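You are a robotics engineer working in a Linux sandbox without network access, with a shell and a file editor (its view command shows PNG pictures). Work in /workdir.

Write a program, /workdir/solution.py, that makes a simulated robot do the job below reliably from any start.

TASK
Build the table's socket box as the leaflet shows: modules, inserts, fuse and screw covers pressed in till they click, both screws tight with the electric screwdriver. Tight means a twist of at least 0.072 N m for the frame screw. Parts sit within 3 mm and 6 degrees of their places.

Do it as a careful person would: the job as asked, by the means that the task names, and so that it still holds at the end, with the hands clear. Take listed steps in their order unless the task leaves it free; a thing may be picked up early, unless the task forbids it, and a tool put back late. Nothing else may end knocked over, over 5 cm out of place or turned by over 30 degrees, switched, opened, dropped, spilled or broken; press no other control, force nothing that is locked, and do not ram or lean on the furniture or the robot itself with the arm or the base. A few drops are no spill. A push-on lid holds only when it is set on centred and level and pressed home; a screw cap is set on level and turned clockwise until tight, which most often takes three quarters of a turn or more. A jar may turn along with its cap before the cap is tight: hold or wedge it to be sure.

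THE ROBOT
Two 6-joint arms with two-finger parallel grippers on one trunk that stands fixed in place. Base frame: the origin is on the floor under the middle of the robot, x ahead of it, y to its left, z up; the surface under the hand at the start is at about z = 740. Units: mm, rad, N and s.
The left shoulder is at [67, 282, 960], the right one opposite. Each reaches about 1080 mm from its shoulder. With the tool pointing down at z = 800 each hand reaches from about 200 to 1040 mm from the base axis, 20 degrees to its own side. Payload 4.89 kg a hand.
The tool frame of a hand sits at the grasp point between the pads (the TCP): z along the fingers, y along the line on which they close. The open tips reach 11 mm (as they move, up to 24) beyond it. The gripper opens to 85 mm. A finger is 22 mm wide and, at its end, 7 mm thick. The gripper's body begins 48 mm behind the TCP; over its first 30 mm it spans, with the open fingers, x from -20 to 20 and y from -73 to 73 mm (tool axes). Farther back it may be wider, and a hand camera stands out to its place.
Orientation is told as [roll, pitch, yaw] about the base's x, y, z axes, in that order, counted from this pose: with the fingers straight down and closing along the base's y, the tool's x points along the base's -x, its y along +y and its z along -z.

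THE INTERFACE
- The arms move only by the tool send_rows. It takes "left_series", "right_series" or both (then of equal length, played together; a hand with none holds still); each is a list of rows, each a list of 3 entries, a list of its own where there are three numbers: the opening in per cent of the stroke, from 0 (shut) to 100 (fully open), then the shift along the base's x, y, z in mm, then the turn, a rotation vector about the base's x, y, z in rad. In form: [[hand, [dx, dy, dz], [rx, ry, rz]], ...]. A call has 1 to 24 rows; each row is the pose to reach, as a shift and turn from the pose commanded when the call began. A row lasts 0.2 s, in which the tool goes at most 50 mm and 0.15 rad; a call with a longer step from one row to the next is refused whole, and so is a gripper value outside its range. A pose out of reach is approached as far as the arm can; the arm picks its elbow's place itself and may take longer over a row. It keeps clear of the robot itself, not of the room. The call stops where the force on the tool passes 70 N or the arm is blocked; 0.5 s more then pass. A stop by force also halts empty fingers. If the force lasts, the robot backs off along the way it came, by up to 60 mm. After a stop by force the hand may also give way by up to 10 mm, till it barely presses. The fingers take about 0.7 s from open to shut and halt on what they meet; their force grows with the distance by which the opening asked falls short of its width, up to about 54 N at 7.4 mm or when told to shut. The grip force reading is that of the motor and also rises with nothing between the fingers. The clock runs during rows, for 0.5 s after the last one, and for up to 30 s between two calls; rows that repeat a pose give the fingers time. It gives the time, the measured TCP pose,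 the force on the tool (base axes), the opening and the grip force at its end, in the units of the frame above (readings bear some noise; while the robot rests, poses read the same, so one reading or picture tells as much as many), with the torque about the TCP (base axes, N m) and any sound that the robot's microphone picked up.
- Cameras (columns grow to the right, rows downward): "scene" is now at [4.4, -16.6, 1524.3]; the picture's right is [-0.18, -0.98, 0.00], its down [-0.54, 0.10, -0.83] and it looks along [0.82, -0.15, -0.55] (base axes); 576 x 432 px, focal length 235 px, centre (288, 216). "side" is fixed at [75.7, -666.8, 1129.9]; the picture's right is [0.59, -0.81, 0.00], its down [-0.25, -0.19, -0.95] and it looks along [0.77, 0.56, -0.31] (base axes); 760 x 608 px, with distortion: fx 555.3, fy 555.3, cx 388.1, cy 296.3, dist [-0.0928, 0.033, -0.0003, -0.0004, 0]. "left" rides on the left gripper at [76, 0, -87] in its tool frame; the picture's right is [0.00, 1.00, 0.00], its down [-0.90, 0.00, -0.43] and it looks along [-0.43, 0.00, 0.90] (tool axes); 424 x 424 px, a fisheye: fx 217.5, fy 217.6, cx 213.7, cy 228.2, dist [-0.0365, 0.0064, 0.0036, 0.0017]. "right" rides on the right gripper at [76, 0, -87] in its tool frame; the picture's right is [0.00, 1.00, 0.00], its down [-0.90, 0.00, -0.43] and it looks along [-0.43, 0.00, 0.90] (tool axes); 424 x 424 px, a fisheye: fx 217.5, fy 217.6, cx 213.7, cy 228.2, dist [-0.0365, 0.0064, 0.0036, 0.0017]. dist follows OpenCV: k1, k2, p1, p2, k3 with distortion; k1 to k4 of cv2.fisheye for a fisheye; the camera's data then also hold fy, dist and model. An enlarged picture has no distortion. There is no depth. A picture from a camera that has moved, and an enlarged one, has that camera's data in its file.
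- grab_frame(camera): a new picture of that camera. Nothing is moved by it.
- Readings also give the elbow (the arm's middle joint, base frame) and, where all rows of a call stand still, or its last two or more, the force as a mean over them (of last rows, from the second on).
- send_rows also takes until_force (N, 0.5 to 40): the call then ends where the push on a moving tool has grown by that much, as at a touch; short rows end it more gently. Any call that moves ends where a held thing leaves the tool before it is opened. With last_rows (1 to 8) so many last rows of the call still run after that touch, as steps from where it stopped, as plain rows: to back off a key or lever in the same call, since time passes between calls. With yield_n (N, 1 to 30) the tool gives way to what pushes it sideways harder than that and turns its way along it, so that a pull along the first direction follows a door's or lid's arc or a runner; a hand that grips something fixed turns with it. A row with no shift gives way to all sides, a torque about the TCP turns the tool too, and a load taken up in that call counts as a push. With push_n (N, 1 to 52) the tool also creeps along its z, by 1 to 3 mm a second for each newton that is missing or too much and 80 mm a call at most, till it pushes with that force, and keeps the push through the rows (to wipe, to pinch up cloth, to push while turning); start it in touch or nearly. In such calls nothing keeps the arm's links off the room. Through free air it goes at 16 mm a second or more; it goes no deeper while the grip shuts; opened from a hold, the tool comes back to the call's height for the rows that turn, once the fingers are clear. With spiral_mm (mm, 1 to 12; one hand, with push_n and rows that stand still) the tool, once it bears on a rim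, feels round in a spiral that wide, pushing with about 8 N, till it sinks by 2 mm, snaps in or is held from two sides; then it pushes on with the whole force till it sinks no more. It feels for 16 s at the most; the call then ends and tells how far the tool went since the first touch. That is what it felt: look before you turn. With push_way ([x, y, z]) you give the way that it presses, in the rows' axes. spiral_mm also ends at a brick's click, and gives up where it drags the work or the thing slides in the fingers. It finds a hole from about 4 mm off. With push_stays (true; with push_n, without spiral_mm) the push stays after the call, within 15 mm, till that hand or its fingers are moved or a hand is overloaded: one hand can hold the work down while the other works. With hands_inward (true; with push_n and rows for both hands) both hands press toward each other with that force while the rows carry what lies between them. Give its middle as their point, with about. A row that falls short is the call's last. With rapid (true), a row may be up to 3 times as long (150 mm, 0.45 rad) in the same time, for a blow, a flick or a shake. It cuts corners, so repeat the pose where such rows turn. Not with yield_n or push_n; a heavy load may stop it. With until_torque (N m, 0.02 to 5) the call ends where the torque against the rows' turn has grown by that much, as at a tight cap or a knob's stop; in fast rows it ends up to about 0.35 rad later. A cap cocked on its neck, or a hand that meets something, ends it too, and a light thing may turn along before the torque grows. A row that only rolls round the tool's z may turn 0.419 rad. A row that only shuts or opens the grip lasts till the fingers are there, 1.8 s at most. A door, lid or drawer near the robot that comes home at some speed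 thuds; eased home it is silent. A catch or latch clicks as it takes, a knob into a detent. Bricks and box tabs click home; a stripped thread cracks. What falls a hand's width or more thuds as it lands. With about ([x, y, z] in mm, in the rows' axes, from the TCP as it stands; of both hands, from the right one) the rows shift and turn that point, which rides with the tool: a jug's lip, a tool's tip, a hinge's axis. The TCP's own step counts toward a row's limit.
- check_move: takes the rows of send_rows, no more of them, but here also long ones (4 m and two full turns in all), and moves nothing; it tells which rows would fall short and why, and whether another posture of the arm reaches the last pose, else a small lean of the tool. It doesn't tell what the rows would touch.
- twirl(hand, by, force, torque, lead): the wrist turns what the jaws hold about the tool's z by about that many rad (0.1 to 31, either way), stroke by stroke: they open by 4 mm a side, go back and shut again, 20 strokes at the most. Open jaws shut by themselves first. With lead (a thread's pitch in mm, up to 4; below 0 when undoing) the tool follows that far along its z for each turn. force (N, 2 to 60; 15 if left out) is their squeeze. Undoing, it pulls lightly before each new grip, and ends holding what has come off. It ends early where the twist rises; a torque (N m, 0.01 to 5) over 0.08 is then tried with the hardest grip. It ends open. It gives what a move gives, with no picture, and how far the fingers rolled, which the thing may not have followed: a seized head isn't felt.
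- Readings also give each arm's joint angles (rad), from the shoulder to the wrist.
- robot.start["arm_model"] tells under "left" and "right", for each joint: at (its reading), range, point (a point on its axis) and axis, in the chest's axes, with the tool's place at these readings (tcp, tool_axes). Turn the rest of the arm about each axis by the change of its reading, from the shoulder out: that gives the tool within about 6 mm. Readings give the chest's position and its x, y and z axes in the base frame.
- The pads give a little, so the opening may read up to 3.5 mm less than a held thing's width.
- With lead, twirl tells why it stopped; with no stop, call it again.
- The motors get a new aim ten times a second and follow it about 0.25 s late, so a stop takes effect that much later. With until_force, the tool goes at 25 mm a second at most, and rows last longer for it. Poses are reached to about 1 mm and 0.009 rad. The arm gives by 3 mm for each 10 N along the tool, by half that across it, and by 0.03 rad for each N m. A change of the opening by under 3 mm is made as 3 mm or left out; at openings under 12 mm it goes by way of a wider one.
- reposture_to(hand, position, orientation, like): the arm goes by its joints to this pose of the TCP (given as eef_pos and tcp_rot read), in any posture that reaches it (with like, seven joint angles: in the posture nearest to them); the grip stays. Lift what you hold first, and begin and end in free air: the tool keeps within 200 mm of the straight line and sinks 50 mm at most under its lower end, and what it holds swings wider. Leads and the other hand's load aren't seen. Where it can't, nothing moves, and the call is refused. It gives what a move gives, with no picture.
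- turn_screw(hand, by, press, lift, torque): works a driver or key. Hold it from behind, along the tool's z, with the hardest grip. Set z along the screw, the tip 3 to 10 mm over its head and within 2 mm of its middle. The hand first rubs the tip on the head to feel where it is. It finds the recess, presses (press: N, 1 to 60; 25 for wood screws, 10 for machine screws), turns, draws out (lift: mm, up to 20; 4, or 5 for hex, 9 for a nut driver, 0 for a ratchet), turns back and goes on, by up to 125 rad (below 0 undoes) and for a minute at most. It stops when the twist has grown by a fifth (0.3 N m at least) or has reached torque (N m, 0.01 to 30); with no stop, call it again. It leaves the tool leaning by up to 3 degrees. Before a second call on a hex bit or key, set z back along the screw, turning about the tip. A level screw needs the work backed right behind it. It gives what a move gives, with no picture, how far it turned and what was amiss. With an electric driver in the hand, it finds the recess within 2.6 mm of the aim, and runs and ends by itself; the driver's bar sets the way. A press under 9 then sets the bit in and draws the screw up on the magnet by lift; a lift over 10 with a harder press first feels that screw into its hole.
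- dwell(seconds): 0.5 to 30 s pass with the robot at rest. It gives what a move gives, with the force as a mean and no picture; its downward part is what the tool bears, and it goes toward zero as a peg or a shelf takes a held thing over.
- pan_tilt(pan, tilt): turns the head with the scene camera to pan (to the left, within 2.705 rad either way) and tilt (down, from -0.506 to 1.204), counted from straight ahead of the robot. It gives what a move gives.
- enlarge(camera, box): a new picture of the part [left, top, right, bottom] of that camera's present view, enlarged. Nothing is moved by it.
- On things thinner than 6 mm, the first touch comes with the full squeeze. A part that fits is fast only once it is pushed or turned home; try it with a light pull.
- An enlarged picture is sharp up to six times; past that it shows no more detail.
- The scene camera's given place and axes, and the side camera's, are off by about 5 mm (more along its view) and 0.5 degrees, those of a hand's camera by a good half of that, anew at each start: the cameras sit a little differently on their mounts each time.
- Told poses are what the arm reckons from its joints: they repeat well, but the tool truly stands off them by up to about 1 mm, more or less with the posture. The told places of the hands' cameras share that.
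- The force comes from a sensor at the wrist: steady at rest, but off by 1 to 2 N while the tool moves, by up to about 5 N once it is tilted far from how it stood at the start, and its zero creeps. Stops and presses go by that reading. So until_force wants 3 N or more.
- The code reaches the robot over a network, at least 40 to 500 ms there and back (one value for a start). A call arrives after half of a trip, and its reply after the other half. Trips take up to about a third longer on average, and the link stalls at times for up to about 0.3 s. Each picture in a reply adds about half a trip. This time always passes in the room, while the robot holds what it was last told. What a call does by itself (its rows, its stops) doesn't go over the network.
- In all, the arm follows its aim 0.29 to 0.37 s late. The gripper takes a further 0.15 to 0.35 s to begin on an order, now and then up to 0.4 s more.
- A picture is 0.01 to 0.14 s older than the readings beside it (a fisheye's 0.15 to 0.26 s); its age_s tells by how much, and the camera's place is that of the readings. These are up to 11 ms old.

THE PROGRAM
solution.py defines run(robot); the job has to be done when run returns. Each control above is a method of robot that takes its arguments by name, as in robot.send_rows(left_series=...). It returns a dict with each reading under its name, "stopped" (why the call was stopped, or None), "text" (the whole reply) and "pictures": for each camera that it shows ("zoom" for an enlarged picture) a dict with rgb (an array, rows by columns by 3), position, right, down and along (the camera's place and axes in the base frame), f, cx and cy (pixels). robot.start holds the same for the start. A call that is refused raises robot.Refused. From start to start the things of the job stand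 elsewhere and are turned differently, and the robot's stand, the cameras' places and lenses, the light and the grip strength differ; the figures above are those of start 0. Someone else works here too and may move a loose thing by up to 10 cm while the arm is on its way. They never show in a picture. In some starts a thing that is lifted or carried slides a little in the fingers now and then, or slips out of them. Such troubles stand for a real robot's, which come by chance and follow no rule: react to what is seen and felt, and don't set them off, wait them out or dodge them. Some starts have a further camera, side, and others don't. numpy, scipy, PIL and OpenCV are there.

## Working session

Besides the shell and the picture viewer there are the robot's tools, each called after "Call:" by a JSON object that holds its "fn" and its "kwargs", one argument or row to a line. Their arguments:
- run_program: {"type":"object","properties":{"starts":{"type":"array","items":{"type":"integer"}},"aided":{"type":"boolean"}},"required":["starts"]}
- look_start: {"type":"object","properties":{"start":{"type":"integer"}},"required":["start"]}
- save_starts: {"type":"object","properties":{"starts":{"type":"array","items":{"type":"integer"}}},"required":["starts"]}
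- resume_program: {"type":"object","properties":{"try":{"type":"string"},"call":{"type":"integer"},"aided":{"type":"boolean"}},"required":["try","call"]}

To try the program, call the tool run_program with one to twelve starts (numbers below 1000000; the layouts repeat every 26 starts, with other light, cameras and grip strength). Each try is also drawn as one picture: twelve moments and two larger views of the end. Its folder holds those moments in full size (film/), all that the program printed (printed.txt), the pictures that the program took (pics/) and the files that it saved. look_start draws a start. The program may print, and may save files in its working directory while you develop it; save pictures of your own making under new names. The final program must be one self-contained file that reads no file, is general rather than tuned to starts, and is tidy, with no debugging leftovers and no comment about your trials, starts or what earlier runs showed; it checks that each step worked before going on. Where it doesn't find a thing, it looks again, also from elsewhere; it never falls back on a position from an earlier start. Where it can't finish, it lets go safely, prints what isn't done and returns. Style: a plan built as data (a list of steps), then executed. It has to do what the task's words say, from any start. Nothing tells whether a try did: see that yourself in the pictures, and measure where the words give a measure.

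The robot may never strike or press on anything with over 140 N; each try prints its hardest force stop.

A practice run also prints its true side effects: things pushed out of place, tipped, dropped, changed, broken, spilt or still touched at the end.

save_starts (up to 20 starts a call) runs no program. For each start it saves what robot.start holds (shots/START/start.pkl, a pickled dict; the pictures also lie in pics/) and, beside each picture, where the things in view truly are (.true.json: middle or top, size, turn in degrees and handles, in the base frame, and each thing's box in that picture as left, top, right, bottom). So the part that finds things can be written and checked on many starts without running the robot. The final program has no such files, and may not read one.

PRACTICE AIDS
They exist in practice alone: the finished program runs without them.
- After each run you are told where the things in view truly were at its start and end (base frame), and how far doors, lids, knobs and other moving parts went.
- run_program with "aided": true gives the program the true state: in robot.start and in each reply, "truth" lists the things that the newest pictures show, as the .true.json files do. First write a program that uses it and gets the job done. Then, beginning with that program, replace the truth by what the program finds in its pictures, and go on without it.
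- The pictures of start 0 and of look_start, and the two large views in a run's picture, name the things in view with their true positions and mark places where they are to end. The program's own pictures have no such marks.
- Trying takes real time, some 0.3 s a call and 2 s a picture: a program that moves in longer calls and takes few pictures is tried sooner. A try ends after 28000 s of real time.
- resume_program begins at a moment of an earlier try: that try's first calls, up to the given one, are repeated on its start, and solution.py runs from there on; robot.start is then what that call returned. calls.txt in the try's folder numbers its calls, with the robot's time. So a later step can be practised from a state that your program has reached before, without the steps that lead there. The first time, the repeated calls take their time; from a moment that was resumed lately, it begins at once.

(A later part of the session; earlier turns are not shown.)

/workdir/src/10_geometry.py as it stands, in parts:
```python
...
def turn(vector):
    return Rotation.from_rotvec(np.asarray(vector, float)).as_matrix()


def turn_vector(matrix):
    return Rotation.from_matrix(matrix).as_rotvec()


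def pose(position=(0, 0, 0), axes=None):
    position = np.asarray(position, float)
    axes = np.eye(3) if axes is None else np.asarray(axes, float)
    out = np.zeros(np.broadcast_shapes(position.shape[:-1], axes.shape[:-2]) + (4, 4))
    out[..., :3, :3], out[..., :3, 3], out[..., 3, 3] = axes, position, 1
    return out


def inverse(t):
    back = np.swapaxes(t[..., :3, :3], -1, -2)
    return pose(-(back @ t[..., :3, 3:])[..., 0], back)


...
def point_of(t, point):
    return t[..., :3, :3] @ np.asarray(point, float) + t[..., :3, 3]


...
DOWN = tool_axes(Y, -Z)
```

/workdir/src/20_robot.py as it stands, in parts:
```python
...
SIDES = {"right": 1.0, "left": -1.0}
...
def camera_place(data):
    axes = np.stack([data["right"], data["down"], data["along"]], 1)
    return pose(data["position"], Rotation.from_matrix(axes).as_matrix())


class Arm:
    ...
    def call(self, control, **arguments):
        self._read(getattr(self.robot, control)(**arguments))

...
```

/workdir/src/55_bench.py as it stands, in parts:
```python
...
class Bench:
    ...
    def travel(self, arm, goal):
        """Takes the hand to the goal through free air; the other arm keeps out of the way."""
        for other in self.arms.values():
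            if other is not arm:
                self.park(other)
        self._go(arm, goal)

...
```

```bash
cd /workdir && cat src/70_skills.py src/80_plan.py dev/r1.py dev/mk.sh dev/lib.py dev/d.py dev/sim.py
```

```text
# ----------------------------------------------------------------------------
# Skills: taking parts, setting them down, putting them in and pressing them home
# ----------------------------------------------------------------------------

HOVER = 6.0     # how high a part waits over its place while the camera lines it up


def lowest(boxes):
    return boxes.corners()[..., 2].min()


def highest(boxes):
    return boxes.corners()[..., 2].max()


def balls_floor(tool, balls):
    """The height of the hand's lowest point."""
    return (apply(tool, balls[:, :3])[:, 2] - balls[:, 3]).min()


class Hands:
    """What the robot can do with the things on the bench."""

    def __init__(self, bench):
        self.bench = bench

    def take(self, thing, move):
        """Takes the thing in the planned grasp and lifts it a little."""
        bench, arm, grasp = self.bench, self.bench.arms[move.side], move.grasp
        thing.put(move.source, thing.base) if thing.kind.symmetry != 1 else None
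        pads = grasp_balls(grasp.widths)
        tool = thing.place @ grasp.tools
        hover = highest(bench.whole(thing).boxes.moved(thing.place)) + HOVER - balls_floor(tool, pads)
        arm.grip(grasp.widths + SPARE)
        bench.travel(arm, shifted(tool, hover * Z))
        shape = thing.kind.shape
        middle = point_of(thing.place, shape.middle) if shape.size < 100 else point_of(tool, (0, 0, 20))
        bench.confirm(thing, arm.photo(middle, shape.size / 2 + 8))
        tool = thing.place @ grasp.tools
        tool = shifted(tool, (TABLE + thing.kind.height(thing.place[:3, :3]) - thing.place[2, 3]) * Z * 0)
        arm.settle(shifted(tool, hover * Z))
        floor = balls_floor(tool, hand_balls(grasp.widths + SPARE)) - TABLE
        if floor < 5:       # so near the table, its touch tells the height best
            hover += floor + 3
        touched = arm.feel(hover)
        short = arm.tool[2, 3] - tool[2, 3]
        note(f"  take: touched {touched} short {short:.1f} floor {floor:.1f} force {arm.force.round(0)}", 2)
        if floor < 5 and touched and abs(short + floor) < 3:
            thing.put(shifted(thing.place, (short + floor) * Z))
            arm.rise(floor)
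        elif touched or floor < 5:
            raise Trouble(f"the fingers did not get down to the {thing.name}")
        width = arm.grip(0)
        note(f"  take: width {width:.1f} force {arm.force.round(0)} seat {(inverse(arm.tool) @ thing.place - inverse(grasp.tools))[:3, 3].round(1)}", 2)
        if abs(width - grasp.widths) > 2.5:
            raise Trouble(f"the fingers missed the {thing.name}")
        thing.base, thing.seat, arm.held = arm, inverse(grasp.tools), thing
        arm.rise(10, 5)

    def see_held(self, arm, picture):
        """Finds how the held thing sits between the fingers, in which it may have slid."""
        thing = arm.held
        shape, view = self.bench.whole(thing), View(picture, self.bench.boxes(thing))
        closing, before = picture.tool[:3, 1], thing.place
        prior = firmness(closing, 0.1, 0.001, 0.1, 0.001)
        place, support = fit([(view, shape)], before, prior, (6, 4, 3, 2, 2))
        if support < 0.65:
            found, _ = locate(shape, before, [view], 8, 0.35, closing, 0.1, 0.001)
            found, better = fit([(view, shape)], found, prior, (2, 2))
            if better > support + 0.15:
                place, support = found, better
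        note(f"  #{shot(f'held {thing.name} {support:.2f}', view, shape, before, place)} held {support:.2f} {((place - before)[:3, 3] @ picture.tool[:3, :3]).round(1)} {np.degrees(turn_vector(place[:3, :3] @ before[:3, :3].T) @ closing):.1f}", 2)
        if support < 0.35:
            raise Trouble(f"the {thing.name} does not show between the fingers")
        thing.put(place, arm)

    def let_go(self, arm, base=None):
        thing, balls = arm.held, grasp_balls(round(arm.opening))
        thing.put(thing.place, base)
        arm.held = None
        arm.grip(arm.opening + SPARE)
        arm.rise(highest(self.bench.whole(thing).boxes.moved(thing.place)) + HOVER - balls_floor(arm.tool, balls))

    def set_down(self, arm, target):
        """Stands the held thing on the table."""
        thing, over = arm.held, shifted(target, HOVER * Z)
        self.bench.travel(arm, over @ inverse(thing.seat))
        self.see_held(arm, arm.photo(point_of(thing.place, thing.kind.shape.middle), thing.kind.shape.size / 2 + 8))
        arm.line(over @ inverse(thing.seat), 5)
        touched = arm.feel(HOVER + 4, 1.0)
        note(f"  set down {touched} {thing.place[2, 3] - target[2, 3]:.1f}", 2)
        if not touched or thing.place[2, 3] > target[2, 3] + 3:
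            raise Trouble(f"the {thing.name} did not come down on the table")
        self.let_go(arm)
        thing.put(shifted(thing.place, (target[2, 3] - thing.place[2, 3]) * Z))

    def fetch(self, thing, goal):
        """Gets the thing into a hand that can bring it to the goal; gives that arm and the goal for it."""
        for _ in range(4):
            self.bench.inspect(thing)
            move = plan_move(self.bench, thing, goal)
            note(f"{thing.name}: {describe(move)}")
            arm = self.bench.arms[move.side]
            self.take(thing, move)
            if move.arrives:
                return arm, move.target
            self.set_down(arm, move.target)
        raise Trouble(f"the {thing.name} can't be brought to its place")

    def line_up(self, arm, base, seat):
        """Holds the thing at this seat on the base, by what the camera shows of both."""
        bench, thing = self.bench, arm.held
        root = base.base or base
        bench.travel(arm, base.place @ seat @ inverse(thing.seat))
        for _ in range(4):
            foot = thing.place[:3, 3] - thing.kind.height(UPRIGHT) * Z
            picture = arm.photo(foot, thing.kind.shape.size / 2 + 22)
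            self.see_held(arm, picture)
            bench.confirm(root, picture, 3.0)
            if base is not root:
                view = View(picture, bench.boxes(base))
                place, support = fit([(view, bench.whole(base))], base.place, firmness(Z, 0.3, 0.01, 0.05, 0.002), (5, 3, 2))
                note(f"  base {support:.2f} {(place - base.place)[:3, 3].round(1)}", 2)
                base.put(place, root)
            tool = base.place @ seat @ inverse(thing.seat)
            distance, angle = gap(base.place @ seat, thing.place)
            note(f"  line up {(base.place @ seat - thing.place)[:3, 3].round(2)} {angle:.3f}", 2)
            if np.linalg.norm((base.place @ seat - thing.place)[:2, 3]) < 0.25 and distance < 1.5 and angle < 0.012:
                return
            arm.aim = arm.tool
            arm.settle(tool)

    def insert(self, thing, base, seat):
        """Puts the thing into its place on the base, as far as it goes lightly."""
        kind = thing.kind
        goal = shifted(base.place @ seat, (kind.sink - kind.guided) * Z)
        arm, target = self.fetch(thing, goal)
        turned = seat @ inverse(goal) @ target
        self.line_up(arm, base, shifted(turned, (kind.sink + HOVER) * Z))

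        def sunk():
            return kind.sink - (inverse(base.place @ seat) @ thing.place)[2, 3]

        depths = np.arange(1, kind.sink - sunk() + 2, 0.5)
        room = clearance(arm.side, shifted(arm.tool, -depths[:, None] * Z), grasp_balls(round(arm.opening)),
                         self.bench.boxes(thing))
        deepest = sunk() + depths[np.argmax(np.append(room, 0) < 1) - 1]
        touched = arm.feel(deepest - sunk())
        note(f"  in: touched {touched} sunk {sunk():.1f} of {deepest:.1f} force {arm.force.round(0)} {arm.sounds}")
        if sunk() < 0.6 * kind.guided:
            before = arm.tool
            arm.push(10, spiral_mm=3)
            note(f"  spiral: sunk {sunk():.1f} moved {(arm.tool - before)[:3, 3].round(1)} {arm.stopped} {arm.sounds}")
        if sunk() < 0.6 * kind.guided:
            raise Trouble(f"the {thing.name} does not go in")
        self.let_go(arm, base)
        thing.seat = seat

    def press(self, thing):
        """Presses the thing home with the finger tips."""
        bench, kind = self.bench, thing.kind
        wide = kind.shape.size > 60
        opening = 35 if wide else 0
        balls, top = hand_balls(opening), point_of(thing.place, (0, 0, kind.height(END_FOR_END) - 3 * (thing.name == "switch")))
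        axes = thing.place[:3, :3] @ leanings()
        tips = balls[:28, :3] @ axes.swapaxes(1, 2)
        low = tips[..., 2] < tips[..., 2].min(1, keepdims=True) + 0.5
        touch = (tips * low[..., None]).sum(1) / low.sum(1)[:, None] - 1.5 * Z
        tools = pose(top - touch, axes)
        square = np.abs(leanings()[:, 1, 1]) > (0.99 if wide else -1)
        costs = {side: pose_costs(side, shifted(tools, 3 * Z), balls, bench.boxes(thing), 2) + np.where(square, 0, np.inf)
                 + 0.1 * (arm.aim[0, 3] < 500) + 0.05 * np.abs(Posture(side, tools).roll - Posture(side, arm.aim).roll)
                 for side, arm in bench.arms.items()}
        side = min(costs, key=lambda side: costs[side].min())
        if not np.isfinite(costs[side].min()):
            raise Trouble(f"no finger gets to the {thing.name}")
        arm, tool = bench.arms[side], tools[costs[side].argmin()]
        seat = thing.seat
        thing.seat = shifted(seat, (kind.sink - 0.6 * kind.guided) * Z)
        arm.grip(opening)
        bench.travel(arm, shifted(tool, (kind.sink + HOVER) * Z))
        thing.seat = seat
        arm.feel(kind.sink + HOVER + 8)
        first = arm.tool[2, 3] - tool[2, 3]
        for force in (25, 50):
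            arm.sounds.clear()
            arm.push(force)
            note(f"  press {side} lean {np.degrees(np.arccos(-tool[2, 2])):.0f}: first {first:.1f}, at {force} N {arm.tool[2, 3] - tool[2, 3]:.1f} {arm.force.round(0)} {arm.sounds}")
            if arm.sounds:
                break
        arm.rise(15)


# ----------------------------------------------------------------------------
# The plan
# ----------------------------------------------------------------------------

SEATS = {
    "inlet": ("housing", pose((-SLOT_X, 0, 7), turn(math.pi * Z))),
    "grommet": ("housing", pose((SLOT_X, 0, 7))),
    **{name: ("housing", pose((x, 0, 10))) for name, x in zip(
        ("switch", "mains 1", "mains 2", "charger", "grey carrier", "beige carrier"), BAYS)},
    "fuse": ("switch", pose((FUSE_X, 0, 14))),
    "blue insert": ("grey carrier", pose((-POCKET_X, 0, 9))),
    "yellow insert": ("grey carrier", pose((POCKET_X, 0, 9))),
    "purple insert": ("beige carrier", pose((-POCKET_X, 0, 9))),
    "green insert": ("beige carrier", pose((POCKET_X, 0, 9))),
    "frame": ("housing", pose((0, 0, 25.5))),
    "screw 1": ("frame", pose((-SCREW_X, 0, -0.3))),
    "screw 2": ("frame", pose((SCREW_X, 0, -0.3))),
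    "cover 1": ("frame", pose((-SCREW_X, 0, 10.5))),
    "cover 2": ("frame", pose((SCREW_X, 0, 10.5))),
}
VERBOSE=2
def run(robot):
    b=Bench(robot); b.survey(); h=Hands(b); b.inspect(b['housing'])
    try:
        for n,(base,seat) in list(SEATS.items())[:4]:
            h.insert(b[n],b[base],seat); h.press(b[n])
    except Trouble as e: print('TROUBLE',e)
cd /workdir; cat src/*.py "$@" > solution.py; python3 -c "import solution"
import glob,pickle,sys,json,os,time
exec('\n'.join(open(f).read() for f in sorted(glob.glob('/workdir/src/*.py'))))
np.set_printoptions(suppress=True,precision=2,linewidth=170)
def pic(d): return Picture(d['rgb'],d['place'],d['f'],d['centre'],d['tool'],d['opening'])
def load(folder):
    d=pickle.load(open(folder+'/data.pkl','rb'))
    return [pic(p) for p in d['survey']],{s:[pic(p) for p in v] for s,v in d['fingers'].items()}
def sheet(ims,cols,out='/workdir/pics/m.png',size=None,rot=False,labels=None):
    ims=[np.ascontiguousarray(i[::-1,::-1] if rot else i) for i in ims]
    if size: ims=[cv2.resize(i,(size,int(size*i.shape[0]/i.shape[1])),interpolation=cv2.INTER_AREA if size<i.shape[1] else cv2.INTER_CUBIC) for i in ims]
    H=max(i.shape[0] for i in ims);W=max(i.shape[1] for i in ims)
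    M=np.zeros(((len(ims)+cols-1)//cols*H,cols*W,3),np.uint8)
    for k,im in enumerate(ims):
        if labels: im=im.copy(); cv2.putText(im,str(labels[k]),(3,12),0,0.4,(255,255,0),1)
        M[k//cols*H:k//cols*H+im.shape[0],k%cols*W:k%cols*W+im.shape[1]]=im
    cv2.imwrite(out,M[:,:,::-1])
def truths(s):
    T={}
    for f in glob.glob(f'/workdir/shots/{s}/pics/*.true.json'):
        for t in json.load(open(f))['things']: T[(t['name'],tuple(t['centre']))]=t
    return list(T.values())
def draw(view,shape,place,im=None,k=2,col=(255,255,0),gamma=1):
    if im is None: im=cv2.resize((255*(view.picture.rgb/255.)**gamma).astype('u1'),None,fx=k,fy=k,interpolation=cv2.INTER_CUBIC)
    pts,ac,w=view.outline(shape,place)
    for p,ww in zip(view.picture.project(pts),w):
        cv2.circle(im,tuple(np.round(((p+.5)*k-.5)*8).astype(int)),6,col if ww>0.5 else (0,255,255),-1,cv2.LINE_AA,3)
    return im
NAMES={'socket':'housing','power':'inlet','cable':'grommet','trim':'frame','switch':'switch','mains':'mains','charger':'charger','grey':'grey carrier','beige':'beige carrier','blue':'blue insert','yellow':'yellow insert','purple':'purple insert','green':'green insert','fuse':'fuse','frame':'screw','screw':'cover'}
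def true_pose(t):
    name=NAMES[t['name'].split()[0]]; k=KINDS[name]; yaw=math.radians(t['yaw'])+(math.pi if t['tilt']>45 else 0)
    R=turn(yaw*Z)@k.rests[0]
    return name,pose([*t['centre'][:2],TABLE+k.height(k.rests[0])],R)
def fix_of(p):
    q=Picture(p.rgb,inverse(p.tool)@p.place,p.f,p.centre,pose(),p.opening)
    v=View(q); v.blockers=Boxes(); S=[(v,finger_shape())]
    g=search(S,[pose()],grid([X,Y,Z],9,0.9),0.9)
    g,sup=fit(S,g,firmness(Z,3,0.004,3,0.004),expected=pose())
    return inverse(q.place)@inverse(g)@q.place,sup
def survey_of(s):
    f=f'/workdir/dev/survey{s}.pkl'
    if not os.path.exists(f):
        S,F=load(f'/workdir/runs/013_start{s}')
        for i,side in enumerate(SIDES):
            fix,sup=fix_of(F[side][0]); print(s,side,fix[:3,3],round(sup,2))
            for p in S[6*i:6*i+6]: p.place=p.place@fix
        pickle.dump([dict(rgb=p.rgb,place=p.place,f=p.f,centre=p.centre,tool=p.tool,opening=p.opening) for p in S],open(f,'wb'))
    S=[pic(d) for d in pickle.load(open(f,'rb'))]
    for i in (0,6):
        w=np.median(np.vstack([p.rgb[120:300:4,120:300:4].reshape(-1,3) for p in S[i:i+6]]),0)+3
        for p in S[i:i+6]: p.table=w
    return S
def closeups(folder):
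    places,out=pickle.load(open(folder+'/data.pkl','rb'))
    return places,[(n,side,Picture(**d)) for n,side,d in out]
def kind_of(n): return KINDS[n.rstrip(' 12')]
def others_of(places,*names): return sum((kind_of(n).shape.boxes.moved(P) for n,P in places.items() if n not in names and P is not None),Boxes())
def replay(run,n):
    d=pickle.load(open(glob.glob(f'/workdir/runs/{run}*')[-1]+f'/d{n:03d}.pkl','rb'))
    v=View(Picture(**d['picture'])); v.blockers=Boxes(*d['blockers']); s=Shape(1); s.edges,s.spots,s.colours,s.boxes=d['edges'].astype(float),d['spots'].astype(float),d['colours'],Boxes(*d['boxes'])
    return v,s,d['guess'],d['place'],d['label']
import sys,glob,cv2,numpy as np,os
run=sorted(glob.glob('/workdir/runs/*'),key=os.path.getmtime)[-1] if sys.argv[1]=='-' else glob.glob(f'/workdir/runs/{sys.argv[1]}*')[-1]
fs=sorted(glob.glob(run+'/d*.jpg')); ids=[]
for a in sys.argv[2].split(','):
    ids+=list(range(int(a.split(':')[0]),int(a.split(':')[1])+1)) if ':' in a else [int(a)]
ims=[cv2.imread(fs[i]) for i in ids if i<len(fs)]; size=int(sys.argv[3]) if len(sys.argv)>3 else 400; cols=min(len(ims),1600//size)
M=np.zeros(((len(ims)+cols-1)//cols*size,cols*size,3),'u1')
for k,im in enumerate(ims): M[k//cols*size:(k//cols+1)*size,k%cols*size:(k%cols+1)*size]=cv2.resize(im,(size,size),interpolation=cv2.INTER_AREA)
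cv2.imwrite('/workdir/pics/m.png',M)
exec(open('/workdir/dev/lib.py').read())
class FakeArm:
    def __init__(s,side): s.side=side; s.held=None
def offline(s,redo=False):
    b=Bench.__new__(Bench); b.things={n:Thing(n) for n in THINGS}; S=survey_of(s); b._overview=lambda o:S
    f=f'/workdir/dev/bench{s}.pkl'
    if redo or not os.path.exists(f):
        b.survey(); pickle.dump({n:t.place for n,t in b.things.items()},open(f,'wb'))
    b.top=TopView(S,Boxes())
    for n,P in pickle.load(open(f,'rb')).items(): b[n].put(P,b['stand'] if n=='driver' else None)
    T=[true_pose(t) for t in truths(s)]
    for n,Q in T:
        if n in('housing','fuse') or 'insert' in n:
            if (b[n].place[:3,:3]@Q[:3,:3].T)[0,0]<0: b[n].put(b[n].place@pose(axes=b[n].kind.twin))
    return b
if __name__=='__main__':
  for s in map(int,sys.argv[1:]):
    b=offline(s); out=[]; t0=time.time()
    for n,(base,seat) in SEATS.items():
        t=b[n]; k=t.kind; goal=shifted(b[base].place@seat,(k.sink-k.guided)*Z); txt=[]
        try:
            for i in range(4):
                m=plan_move(b,t,goal); txt.append(describe(m).split(' via')[0]); t.put(m.target)
                if m.arrives: break
        except Trouble as e: txt.append('NONE')
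        t.base,t.seat=b[base],seat; out.append(n[:4]+': '+', '.join(txt))
    print(s,round(time.time()-t0),' | '.join(out),flush=True)
```

```bash
cd /workdir && ls runs; cat runs/018_start6/trace.txt | cut -c1-200 | sed -n 20,110p
```

```text
002_start1
003_start0
004_start0
005_start0
006_start2
007_start1
007_start10
007_start14
007_start17
007_start2
007_start3
007_start4
007_start8
008_start2
009_start2
010_start2
011_start2
012_start0
012_start1
012_start10
012_start14
012_start17
012_start2
012_start3
012_start4
012_start8
013_start0
013_start1
013_start10
013_start14
013_start15
013_start16
013_start17
013_start3
013_start6
013_start9
014_start1
014_start14
014_start6
015_start6
016_start6
017_start6
018_start6
  #1 inspect inlet 0.98 [ 3.3  0.5 -1.8]
inlet: l w30 30>30 c1.2
      l n1 d[0. 0. 0.] at [903.5   7.2 814.9] err [-0.2   0.    0.27] [2. 0. 0.] F[ 1.  0. -0.] w38.3   
      l n20 d[  7.7 -29.1  15.4] at [911.1 -22.3 829.6] err [-0.33 -0.41 -0.4 ] [-0. -1. -2.] F[ 1.  0. -1.] w38.3   
      l n20 d[  7.8 -29.4   0. ] at [919.7 -50.9 830.1] err [0.45 0.4  0.1 ] [-1.  2.  4.] F[ 1.  0. -1.] w38.3   
      l n8 d[  2.1  -8.  -32.5] at [921.3 -59.4 797.6] err [-0.09 -0.07  0.11] [-3. -3. -3.] F[ 1.  0. -1.] w38.3   
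  #2 confirm inlet 0.73 [-0.4  2.5  0. ]
      l n10 d[-0.3  2.5  0. ] at [921.1 -56.8 798.2] err [0.06 0.05 0.68] [0. 1. 1.] F[ 1.  0. -1.] w38.3   
      l n10 d[-0.1 -0.1 -0.7] at [921.3 -57.3 797. ] err [ 0.26 -0.45 -0.52] [ 2.  1. -1.] F[ 1. -0. -1.] w38.3   
      l n10 d[-0.3  0.4  0.5] at [921.  -57.2 797.3] err [-0.04 -0.35 -0.22] [ 1. -6.  0.] F[ 2.  0. -1.] w38.3   
      l n15 d[  0.    0.  -19.8] at [920.7 -56.4 777.9] err [-0.3   0.8   0.39] [0. 0. 0.] F[ 1.  1. -1.] w38.3 {'until_force': 4.0}  
  take: touched False short 0.2 floor 12.4 force [ 1.  1. -1.]
      l n1 d[0. 0. 0.] at [920.7 -56.4 777.9] err [-0.3   0.8   0.39] [0. 0. 0.] F[ 1.  1. -1.] w30.0   
  take: width 30.0 force [ 1.  1. -1.] seat [0.1 0.5 0.3]
      l n3 d[ 0.  0. 10.] at [920.6 -56.1 788. ] err [-0.4   1.1   0.49] [0. 0. 0.] F[ 1. -0. -1.] w30.0   
      l n20 d[-50.  126.6  70. ] at [870.9  69.8 857.7] err [-0.12  0.4   0.19] [-2.  2. -3.] F[ 1.  0. -1.] w30.0   
      l n20 d[-51.8 131.1   0. ] at [819.5 201.6 858.3] err [0.24 1.06 0.79] [ 2.  2. -1.] F[ 1. -0. -0.] w30.0   
      l n8 d[-13.4  34.  -34.1] at [805.6 235.2 823.3] err [-0.23  0.64 -0.12] [ 3.  3. -2.] F[ 1. -1. -1.] w30.0   
  #3 held 0.77 [-0.3 -0.  -0.2] -0.0
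  #4 confirm housing 0.95 [ 2.5 -0.3  0.8]
  line up [ 0.52 -1.74  0.95] 0.006
      l n10 d[ 0.4 -1.7  0.9] at [806.3 233.1 824.5] err [-1.5  -0.84  0.27] [4. 3. 3.] F[ 2. -1. -0.] w30.0   
      l n10 d[ 1.5  0.8 -0.3] at [807.4 234.  824.3] err [-0.4   0.06  0.07] [-4. -3. -3.] F[ 1. -0. -0.] w30.0   
      l n10 d[ 0.4 -0.1 -0.1] at [807.8 234.3 824.3] err [0.   0.36 0.07] [-3. -2.  1.] F[ 2.  0. -1.] w30.0   
  #5 held 0.82 [-0.1  0.  -0. ] -0.1
  #6 confirm housing 0.96 [0.2 0.3 0.3]
  line up [-1.57 -0.75  0.12] 0.004
      l n10 d[-1.5 -0.8  0.1] at [806.2 233.1 824.3] err [-1.92 -1.08 -0.1 ] [-1.  4.  0.] F[ 2.  0. -0.] w30.0   
      l n10 d[1.9 1.1 0.1] at [808.4 234.4 824.4] err [ 0.28  0.22 -0.  ] [-1. -3. -2.] F[ 1.  0. -0.] w30.0   
      l n10 d[-0.3 -0.2  0. ] at [807.9 234.6 824.3] err [-0.22  0.42 -0.1 ] [6. 2. 1.] F[ 2.  0. -0.] w30.0   
  #7 held 0.73 [-0.  -0.1  0.1] -0.1
  #8 confirm housing 0.94 [-0.1 -0.2 -0.1]
  line up [-1.44 -1.43 -0.01] 0.008
      l n10 d[-1.5 -1.2 -0. ] at [806.6 232.7 823.8] err [-1.48 -1.29 -0.71] [-1. -2. -5.] F[ 1. -0. -0.] w30.0   
      l n10 d[1.5 1.3 0.7] at [807.4 234.7 825. ] err [-0.68  0.71  0.49] [-3. -2.  5.] F[ 2. -0. -0.] w30.0   
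      l n10 d[ 0.7 -0.7 -0.5] at [808.7 233.8 824.6] err [ 0.62 -0.19  0.09] [-2.  1. -1.] F[ 1. -0.  0.] w30.0   
  #9 held 0.87 [-0.  0.  0.] -0.0
  #10 confirm housing 0.95 [ 0.  -0.  -0.1]
  line up [-2.44 -0.26 -0.14] 0.002
      l n10 d[-2.5 -0.3 -0.1] at [806.2 233.1 824.3] err [-1.87 -0.87 -0.1 ] [4. 2. 2.] F[ 1. -0. -1.] w30.0   
      l n10 d[1.9 0.9 0.1] at [808.2 234.4 824.3] err [ 0.13  0.43 -0.1 ] [-2.  3. -2.] F[ 1.  0. -0.] w30.0   
      l n10 d[-0.1 -0.4  0.1] at [808.  233.7 824.9] err [-0.07 -0.27  0.5 ] [-2. -5. -0.] F[ 2.  0. -1.] w30.0   
      l n13 d[  0.    0.  -17.5] at [807.8 233.6 817.9] err [-0.2 -0.1 10.5] [0. 0. 0.] F[ 1. -1.  1.] w30.0 {'until_force': 4.0} stopped in row 7 (left hand): the force on the tool changed by as much
  in: touched True sunk 0.5 of 11.0 force [ 1. -1.  1.] []
      l n5 d[0. 0. 0.] at [806.4 233.3 805.5] err [ -1.4  -0.3 -12.4] [ 7.  7. -2.] F[ 1. -0.  1.] w30.0 {'push_n': 10, 'push_way': [0, 0, -1], 'spiral_mm': 3} stopped in row 5 (left hand): it sank an
  spiral: sunk 12.9 moved [ -1.4  -0.3 -12.4] stopped in row 5 (left hand): it sank and bears again, or is held from two sides; the commanded pose is now the measured one []
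      l n1 d[0. 0. 0.] at [806.4 233.3 805.4] err [ 0.   0.  -0.1] [0. 0. 0.] F[ 1. -0. -0.] w38.9   
      l n3 d[ 0.   0.  19.7] at [806.5 233.6 824.9] err [ 0.1   0.3  -0.27] [0. 0. 0.] F[ 1. -1. -1.] w38.9   
      l n1 d[0. 0. 0.] at [806.5 233.6 824.8] err [ 0.1   0.3  -0.37] [0. 0. 0.] F[ 1. -1. -1.] w0.0   
      l n7 d[ 1.6 -1.1 11.4] at [808.4 232.1 836.6] err [ 0.39 -0.14  0.08] [-5.  1.  3.] F[ 1.  0. -1.] w0.0   
      l n20 d[  0.    0.  -29.6] at [807.8 232.1 807.2] err [-0.21 -0.14  0.31] [-5.  1.  3.] F[ 1.  0. -0.] w0.0 {'until_force': 4.0}  
      l n8 d[  0.    0.  -10.4] at [807.8 232.  803.8] err [-0.21 -0.24  7.28] [-7.  2.  3.] F[ 1. -0. -1.] w0.0 {'until_force': 4.0} stopped in row 6 (left hand): the force on the tool changed by as 
      l n5 d[0. 0. 0.] at [807.8 232.  803.7] err [ 0.   0.  -0.1] [-2. -2.  0.] F[-6.  1. 23.] w0.0 {'push_n': 25, 'push_way': [0, 0, -1]}  
  press left lean 0: first -0.7, at 25 N -0.8 [-6.  1. 23.] []
      l n5 d[0. 0. 0.] at [807.8 232.  803.6] err [ 0.   0.  -0.1] [-2.  1. -2.] F[-17.   3.  51.] w0.0 {'push_n': 50, 'push_way': [0, 0, -1]}  
  press left lean 0: first -0.7, at 50 N -0.9 [-17.   3.  51.] []
      l n3 d[ 0.  0. 15.] at [807.8 232.  803.7] err [  0.    0.  -14.9] [ 4. -1.  0.] F[-6.  1. 22.] w0.0   
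      l n17 d[ -49.2 -380.9    9.1] at [ 758.8 -148.4  801.4] err [  0.17   0.45 -11.39] [ 1. -4. -1.] F[ 0.  0. -0.] w0.0   
      l n2 d[-0.2 -0.5 11.4] at [ 758.4 -148.6  812.7] err [-0.23  0.25 -0.09] [-0.  3. -1.] F[ 0.  0. -0.] w0.0   
  #11 inspect grommet 0.97 [ 0.9 -0.1 -1.5]
grommet: r w17 0>0 c0.2
      r n1 d[0. 0. 0.] at [ 459.7 -449.9 1050.2] err [-0.3  0.1  0.2] [-0. -2. -2.] F[-0.  0.  0.] w25.1   
      l n19 d[-298.6  598.9  237.2] at [ 460.3  450.  1050.4] err [0.3 0.  0.4] [1. 0. 2.] F[ 1.  0. -0.] w0.0   
      r n13 d[ 249.7  253.3 -255.3] at [ 709.4 -196.9  794.5] err [-0.25 -0.15 -0.2 ] [ 4. -2. -2.] F[-1.  1.  1.] w25.1   
  #12 confirm grommet 0.93 [-1.  -0.4  0.6]
      r n10 d[-0.7 -0.5  0.6] at [ 708.7 -196.5  795.6] err [-0.24  0.73  0.27] [-1. -3.  2.] F[-0.  0.  0.] w25.1   
      r n10 d[ 0.2 -0.7 -0.3] at [ 709.1 -198.4  794.9] err [ 0.16 -1.17 -0.43] [ 0.  2. -1.] F[-0.  0.  0.] w25.1   
      r n10 d[-0.2  1.2  0.4] at [ 708.6 -196.1  795.4] err [-0.34  1.13  0.07] [ 0.  1. -3.] F[0. 0. 1.] w25.1   
      r n13 d[  0.    0.  -16.6] at [ 708.8 -196.9  779. ] err [ 0.2  -0.8   0.19] [0. 0. 0.] F[-1.  0.  1.] w25.1 {'until_force': 4.0}  
  take: touched False short 0.3 floor 14.1 force [-1.  0.  1.]
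      r n1 d[0. 0. 0.] at [ 708.8 -196.9  779.1] err [ 0.2  -0.8   0.29] [0. 0. 0.] F[-0.  0.  0.] w16.8   
  take: width 16.8 force [-0.  0.  0.] seat [ 0.2 -0.3  0.4]
      r n3 d[ 0.  0. 10.] at [ 708.8 -196.9  788.8] err [ 0.2  -0.8  -0.01] [0. 0. 0.] F[-0.  1. -1.] w16.8   
      r n13 d[78.  82.1 38.1] at [ 786.5 -114.5  826.8] err [-0.06 -0.46 -0.15] [-4. -3.  1.] F[-0.  1.  0.] w16.8   
  #13 held 0.92 [-0.3 -0.  -0.2] -0.0
  #14 confirm housing 0.92 [-3.1 -0.2 -2.2]
  line up [-2.64  0.65 -1.61] 0.006
      r n2 d[-2.6  0.5 -1.6] at [ 784.3 -113.6  825.7] err [0.26 0.56 0.87] [-3. -5. -3.] F[-0.  0.  0.] w16.8   
      r n10 d[0. 0. 0.] at [ 784.1 -114.2  825.7] err [ 0.06 -0.04  0.87] [ 6. -4.  4.] F[-0.  0.  0.] w16.8   
      r n10 d[-0.1  0.  -0.9] at [ 784.3 -114.3  824.3] err [ 0.26 -0.14 -0.53] [-4.  3. -5.] F[0. 1. 0.] w16.8   
      r n10 d[-0.3  0.1  0.5] at [ 783.9 -114.3  824.8] err [-0.14 -0.14 -0.03] [ 0. -1. -1.] F[-0.  0.  1.] w16.8   
  #15 held 0.92 [-0.1 -0.   0.1] -0.0
  #16 confirm housing 0.92 [0.4 0.3 0.5]
  line up [0.34 0.63 0.82] 0.003
      r n10 d[0.4 0.6 0.8] at [ 783.7 -113.1  825.8] err [-0.48  0.75  0.48] [ 4. -1. -0.] F[0. 1. 0.] w16.8   
      r n10 d[ 0.5 -0.7 -0.5] at [ 784.6 -114.1  825.1] err [ 0.42 -0.25 -0.22] [-4. -0.  5.] F[-0.  0.  1.] w16.8   
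      r n10 d[-0.4  0.3  0.2] at [ 783.5 -114.1  825.4] err [-0.68 -0.25  0.08] [-2. -0. -4.] F[-0.  0.  0.] w16.8   
  #17 held 0.92 [-0.  -0.   0.1] -0.0
  #18 confirm housing 0.92 [0.1 0.1 0.2]
  line up [0.24 0.3  0.32] 0.003
      r n10 d[0.3 0.3 0.3] at [ 784.4 -113.8  825.3] err [ 0.35 -0.07 -0.28] [4. 0. 1.] F[-0.  1.  0.] w16.8   
```

```bash
cd /workdir && cat > dev/e8.py <<'E'
def run(robot):
    b=Bench(robot)
    for side,arm in b.arms.items():
        s=SIDES[side]
        for yaw,tilt in ((0,0),(1.5,0),(-1.5,0),(0,0.5),(0,-0.5),(1,0.5)):
            goal=pose([750,-250*s,980],turn(yaw*Z)@turn(tilt*Y)@DOWN)
            b.travel(arm,goal)
            t0=arm.tool; arm.call('dwell',seconds=0.5); t1=arm.tool
            r=robot.enlarge(camera=side,box=[170,170,250,250]); d=r['pictures']['zoom']
            m=inverse(t1)@camera_place(d)
            print(side[0],yaw,tilt,(t1-t0)[:3,3].round(2),m[:3,3].round(2),(1000*turn_vector(m[:3,:3]@arm.mount[:3,:3].T)).round(1),(camera_place(d)[:3,3]-point_of(t1,[76,0,-87])).round(2))
        print(arm.mount[:3,3].round(2))
    print([k for k in r], {k:v for k,v in d.items() if k!='rgb'})
E
sh dev/mk.sh dev/e8.py
```

```text
(no output)
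```

Call:
{"fn": "run_program", "kwargs": {
  "starts": [6],
  "aided": true
}}

```text
start 6: the program ran to its end; ended at 67 s after 40 calls; force stops 0; side effects: none; picture: runs/019_start6/film.png
truly, at the start (base frame, mm): socket box housing middle [796.0, 59.0, 760.0], turned -94.0 degrees; power inlet middle [922.0, -59.0, 753.0], turned 177.0 degrees; cable grommet middle [709.0, -197.0, 753.0], turned -30.0 degrees; trim frame middle [710.0, 50.0, 745.0], turned -90.0 degrees; switch module middle [854.0, 348.0, 763.0], turned -163.0 degrees; mains module middle [669.0, 453.0, 762.0], turned 22.0 degrees; mains module middle [919.0, 504.0, 762.0], turned -17.0 degrees; charger module middle [888.0, 236.0, 762.0], turned 167.0 degrees; grey jack carrier middle [756.0, 309.0, 762.0], turned 27.0 degrees; beige jack carrier middle [751.0, 417.0, 762.0], turned -163.0 degrees; blue network insert middle [657.0, -360.0, 747.0], turned 164.0 degrees; yellow network insert middle [653.0, 29.0, 747.0], turned 171.0 degrees; purple video insert middle [746.0, -362.0, 747.0], turned 128.0 degrees; green audio insert middle [909.0, -5.0, 747.0], turned -148.0 degrees; fuse carrier middle [729.0, -267.0, 746.0], turned 6.0 degrees; frame screw middle [655.0, -110.0, 744.0], turned -58.0 degrees
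truly, at the end (base frame, mm): socket box housing middle [796.0, 59.0, 760.0], turned -94.0 degrees; power inlet middle [922.0, -59.0, 753.0], turned 177.0 degrees; cable grommet middle [709.0, -197.0, 753.0], turned -30.0 degrees; trim frame middle [710.0, 50.0, 745.0], turned -90.0 degrees; switch module middle [854.0, 348.0, 763.0], turned -163.0 degrees; mains module middle [669.0, 453.0, 762.0], turned 22.0 degrees; mains module middle [919.0, 504.0, 762.0], turned -17.0 degrees; charger module middle [888.0, 236.0, 762.0], turned 167.0 degrees; grey jack carrier middle [756.0, 309.0, 762.0], turned 27.0 degrees; beige jack carrier middle [751.0, 417.0, 762.0], turned -163.0 degrees; blue network insert middle [657.0, -360.0, 747.0], turned 164.0 degrees; yellow network insert middle [653.0, 29.0, 747.0], turned 171.0 degrees; purple video insert middle [746.0, -362.0, 747.0], turned 128.0 degrees; green audio insert middle [909.0, -5.0, 747.0], turned -148.0 degrees; fuse carrier middle [729.0, -267.0, 746.0], turned 6.0 degrees; frame screw middle [655.0, -110.0, 744.0], turned -58.0 degrees
r 0 0 [ 0.   0.  -0.1] [ 76.1  -0.4 -86.3] [-0.3 -0.2  0. ] [-0.1 -0.4 -0.7]
r 1.5 0 [0. 0. 0.] [ 7.642e+01 -5.000e-02 -8.665e+01] [0.2 1.  0.5] [ 0.02 -0.43 -0.35]
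r -1.5 0 [0. 0. 0.] [ 75.98   0.39 -86.45] [-1.4 -0.5  0.9] [ 0.39  0.01 -0.55]
r 0 0.5 [0. 0. 0.] [ 75.78  -0.32 -86.59] [-0.7  0.1 -0.6] [-0.   -0.32 -0.46]
r 0 -0.5 [-0.1  0.1  0.3] [ 76.2   -0.2  -86.29] [ 0.1 -0.4 -0.2] [ 0.17 -0.2  -0.72]
r 1 0.5 [ 0.  -0.1  0. ] [ 76.42  -0.36 -86.53] [ 0.   0.3 -0.6] [-0.02 -0.7  -0.21]
[ 76.2  -0.2 -86.7]
l 0 0 [-0.1  0.1 -0.1] [ 75.86   1.25 -86.77] [-0.5  0.6 -0.1] [ 0.14  1.25 -0.23]
l 1.5 0 [0. 0. 0.] [ 74.92  -0.23 -86.7 ] [-0.2  0.1 -0.9] [ 0.3   1.06 -0.3 ]
l -1.5 0 [0. 0. 0.] [ 77.76   0.4  -86.7 ] [-1.   0.5 -1. ] [ 0.27  1.78 -0.3 ]
l 0 0.5 [0.1 0.1 0.1] [ 75.56   1.35 -86.88] [-0.7  0.6  0.7] [ 0.32  1.35 -0.31]
l 0 -0.5 [-0.1  0.1 -0.2] [ 76.06   1.58 -86.55] [ 1. -1. -0.] [ 0.17  1.58 -0.42]
l 1 0.5 [ 0.   0.  -0.1] [ 75.15   0.25 -87.22] [ 0.6 -0.7  0.6] [ 0.25  0.85 -0.21]
[ 75.7   1.4 -86.9]
['stopped', 'text', '5.09 times; it has an f, cx and cy of its own', 'truth', 'pictures'] {'position': array([ 737.1,  229.7, 1092.7]), 'right': array([-8.418e-01,  5.399e-01,  5.000e-04]), 'down': array([ 0.539 ,  0.8405, -0.0554]), 'along': array([-0.0303, -0.0464, -0.9985]), 'f': 1107.9, 'cx': 232.0, 'cy': 309.8, 'age_s': 0.209}
```

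```bash
cd /workdir && tail -n 32 runs/018_start6/trace.txt | cut -c1-230; tail -5 runs/018_start6/calls.txt | cut -c1-200; ls runs/018_start6 | head -50 | tr '\n' ' '
```

```text
  #26 confirm housing 0.90 [0.2 0.2 0.2]
  line up [-1.94  0.08  0.54] 0.005
      l n10 d[-1.9  0.2  0.5] at [802.5 181.9 838.4] err [-2.26 -0.12 -0.26] [-3.  3. -2.] F[ 1.  1. -1.] w44.9   
      l n10 d[2.3 0.1 0.3] at [804.7 181.7 838.6] err [-0.06 -0.32 -0.06] [-3.  2.  3.] F[ 1.  1. -0.] w44.9   
      l n10 d[0.1 0.3 0.1] at [804.8 181.7 838.8] err [ 0.04 -0.32  0.14] [-1. -5. -5.] F[ 0.  1. -1.] w44.9   
  #27 held 0.83 [-0. -0.  0.] -0.0
  #28 confirm housing 0.91 [-0.2 -0.2 -0.1]
  line up [-2.14 -0.45  0.01] 0.007
      l n10 d[-2.  -0.5  0. ] at [803.1 181.3 838.8] err [-1.45 -0.46  0.18] [6. 2. 3.] F[ 1.  0. -0.] w44.9   
      l n10 d[ 1.4  0.5 -0.2] at [804.6 182.2 838.6] err [ 0.05  0.44 -0.02] [-2. -2. -2.] F[ 1.  0. -1.] w44.9   
      l n10 d[-0.  -0.4  0. ] at [804.5 181.7 839. ] err [-0.05 -0.06  0.38] [-2. -2.  2.] F[ 0.  1. -1.] w44.9   
  #29 held 0.83 [-0.  0.  0.] -0.0
  #30 confirm housing 0.91 [ 0.   0.1 -0. ]
  line up [-1.57 -0.36 -0.04] 0.004
      l n10 d[-1.6 -0.5 -0. ] at [802.5 181.4 839. ] err [-2.   -0.43  0.36] [ 6.  2. -3.] F[ 0.  1. -1.] w44.9   
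      l n10 d[ 2.   0.4 -0.4] at [804.4 181.6 838.5] err [-0.1  -0.23 -0.14] [-4.  1.  5.] F[ 1.  1. -1.] w44.9   
      l n10 d[0.1 0.2 0.1] at [804.6 181.7 838.8] err [ 0.1  -0.13  0.16] [ 4.  0. -4.] F[ 1.  1. -0.] w44.9   
      l n20 d[  0.   0. -30.] at [804.  181.9 830.1] err [-0.6  0.2 21.3] [0. 2. 0.] F[-0.  1.  0.] w44.9 {'until_force': 4.0} stopped in row 9 (left hand): the force on the tool changed by as much as was asked; the commanded pose
  in: touched True sunk 2.5 of 29.8 force [-0.  1.  0.] []
      l n5 d[0. 0. 0.] at [803.3 181.7 818.6] err [ -0.7  -0.2 -11.5] [-7.  3.  6.] F[0. 1. 2.] w44.9 {'push_n': 10, 'push_way': [0, 0, -1], 'spiral_mm': 3} stopped in row 5 (left hand): it sank and bears again, or is held from tw
  spiral: sunk 14.0 moved [ -0.7  -0.2 -11.5] stopped in row 5 (left hand): it sank and bears again, or is held from two sides; the commanded pose is now the measured one []
      l n1 d[0. 0. 0.] at [803.3 181.7 818.6] err [0. 0. 0.] [-1.  0. -0.] F[ 1.  0. -0.] w52.8   
      l n4 d[ 0.   0.  22.2] at [803.5 181.7 840.6] err [ 0.2   0.   -0.21] [-1. -1.  0.] F[ 1.  1. -1.] w52.8   
      l n1 d[0. 0. 0.] at [803.4 181.7 840.6] err [ 0.1   0.   -0.21] [-1.  0. -0.] F[ 1.  1. -1.] w34.6   
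      l n3 d[ 1.2 -0.2 12.1] at [805.  181.7 852.8] err [ 0.5   0.23 -0.12] [-5.  7.  2.] F[ 0.  0. -1.] w34.6   
      l n20 d[  0.    0.  -29.7] at [805.4 181.4 833. ] err [ 0.9  -0.07  9.75] [-5.  7.  2.] F[0. 0. 0.] w34.6 {'until_force': 4.0} stopped in row 16 (left hand): the force on the tool changed by as much as was asked; the command
      l n5 d[0. 0. 0.] at [805.  181.4 825.8] err [-0.4  0.  -7.2] [ 1. -1.  0.] F[-2.  2. 21.] w36.0 {'push_n': 25, 'push_way': [0, 0, -1]}  
  press left lean 0: first 18.1, at 25 N 10.9 [-2.  2. 21.] []
      l n5 d[0. 0. 0.] at [805.4 181.1 814.6] err [  0.4  -0.3 -11.2] [ 2.  3. -0.] F[-9.  2. 45.] w34.6 {'push_n': 50, 'push_way': [0, 0, -1]}  ['heard: snap']
  press left lean 0: first 18.1, at 50 N -0.3 [-9.  2. 45.] ['heard: snap']
      l n3 d[ 0.  0. 15.] at [805.3 181.1 814.8] err [ -0.1   0.  -14.8] [-0. -2.  1.] F[-3.  1. 19.] w34.0   
      l n17 d[-166.4  322.8   12.9] at [792.8 204.9 820.7] err [ 153.91 -298.95   -6.97] [ 241.   53. -553.] F[ 1.  0. -0.] w35.6  stopped in row 4 (left hand): the held thing left the tool; the commanded pose is now the measured 
153 343.3 s send_rows
154 345.0 s send_rows
155 346.8 s send_rows
156 348.1 s send_rows
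157 349.4 s send_rows
calls.txt d000.jpg d000.pkl d001.jpg d001.pkl d002.jpg d002.pkl d003.jpg d003.pkl d004.jpg d004.pkl d005.jpg d005.pkl d006.jpg d006.pkl d007.jpg d007.pkl d008.jpg d008.pkl d009.jpg d009.pkl d010.jpg d010.pkl d011.jpg d011.pkl d012.jpg d012.pkl d013.jpg d013.pkl d014.jpg d014.pkl d015.jpg d015.pkl d016.jpg d016.pkl d017.jpg d017.pkl d018.jpg d018.pkl d019.jpg d019.pkl d020.jpg d020.pkl d021.jpg d021.pkl d022.jpg d022.pkl d023.jpg d023.pkl d024.jpg 
```

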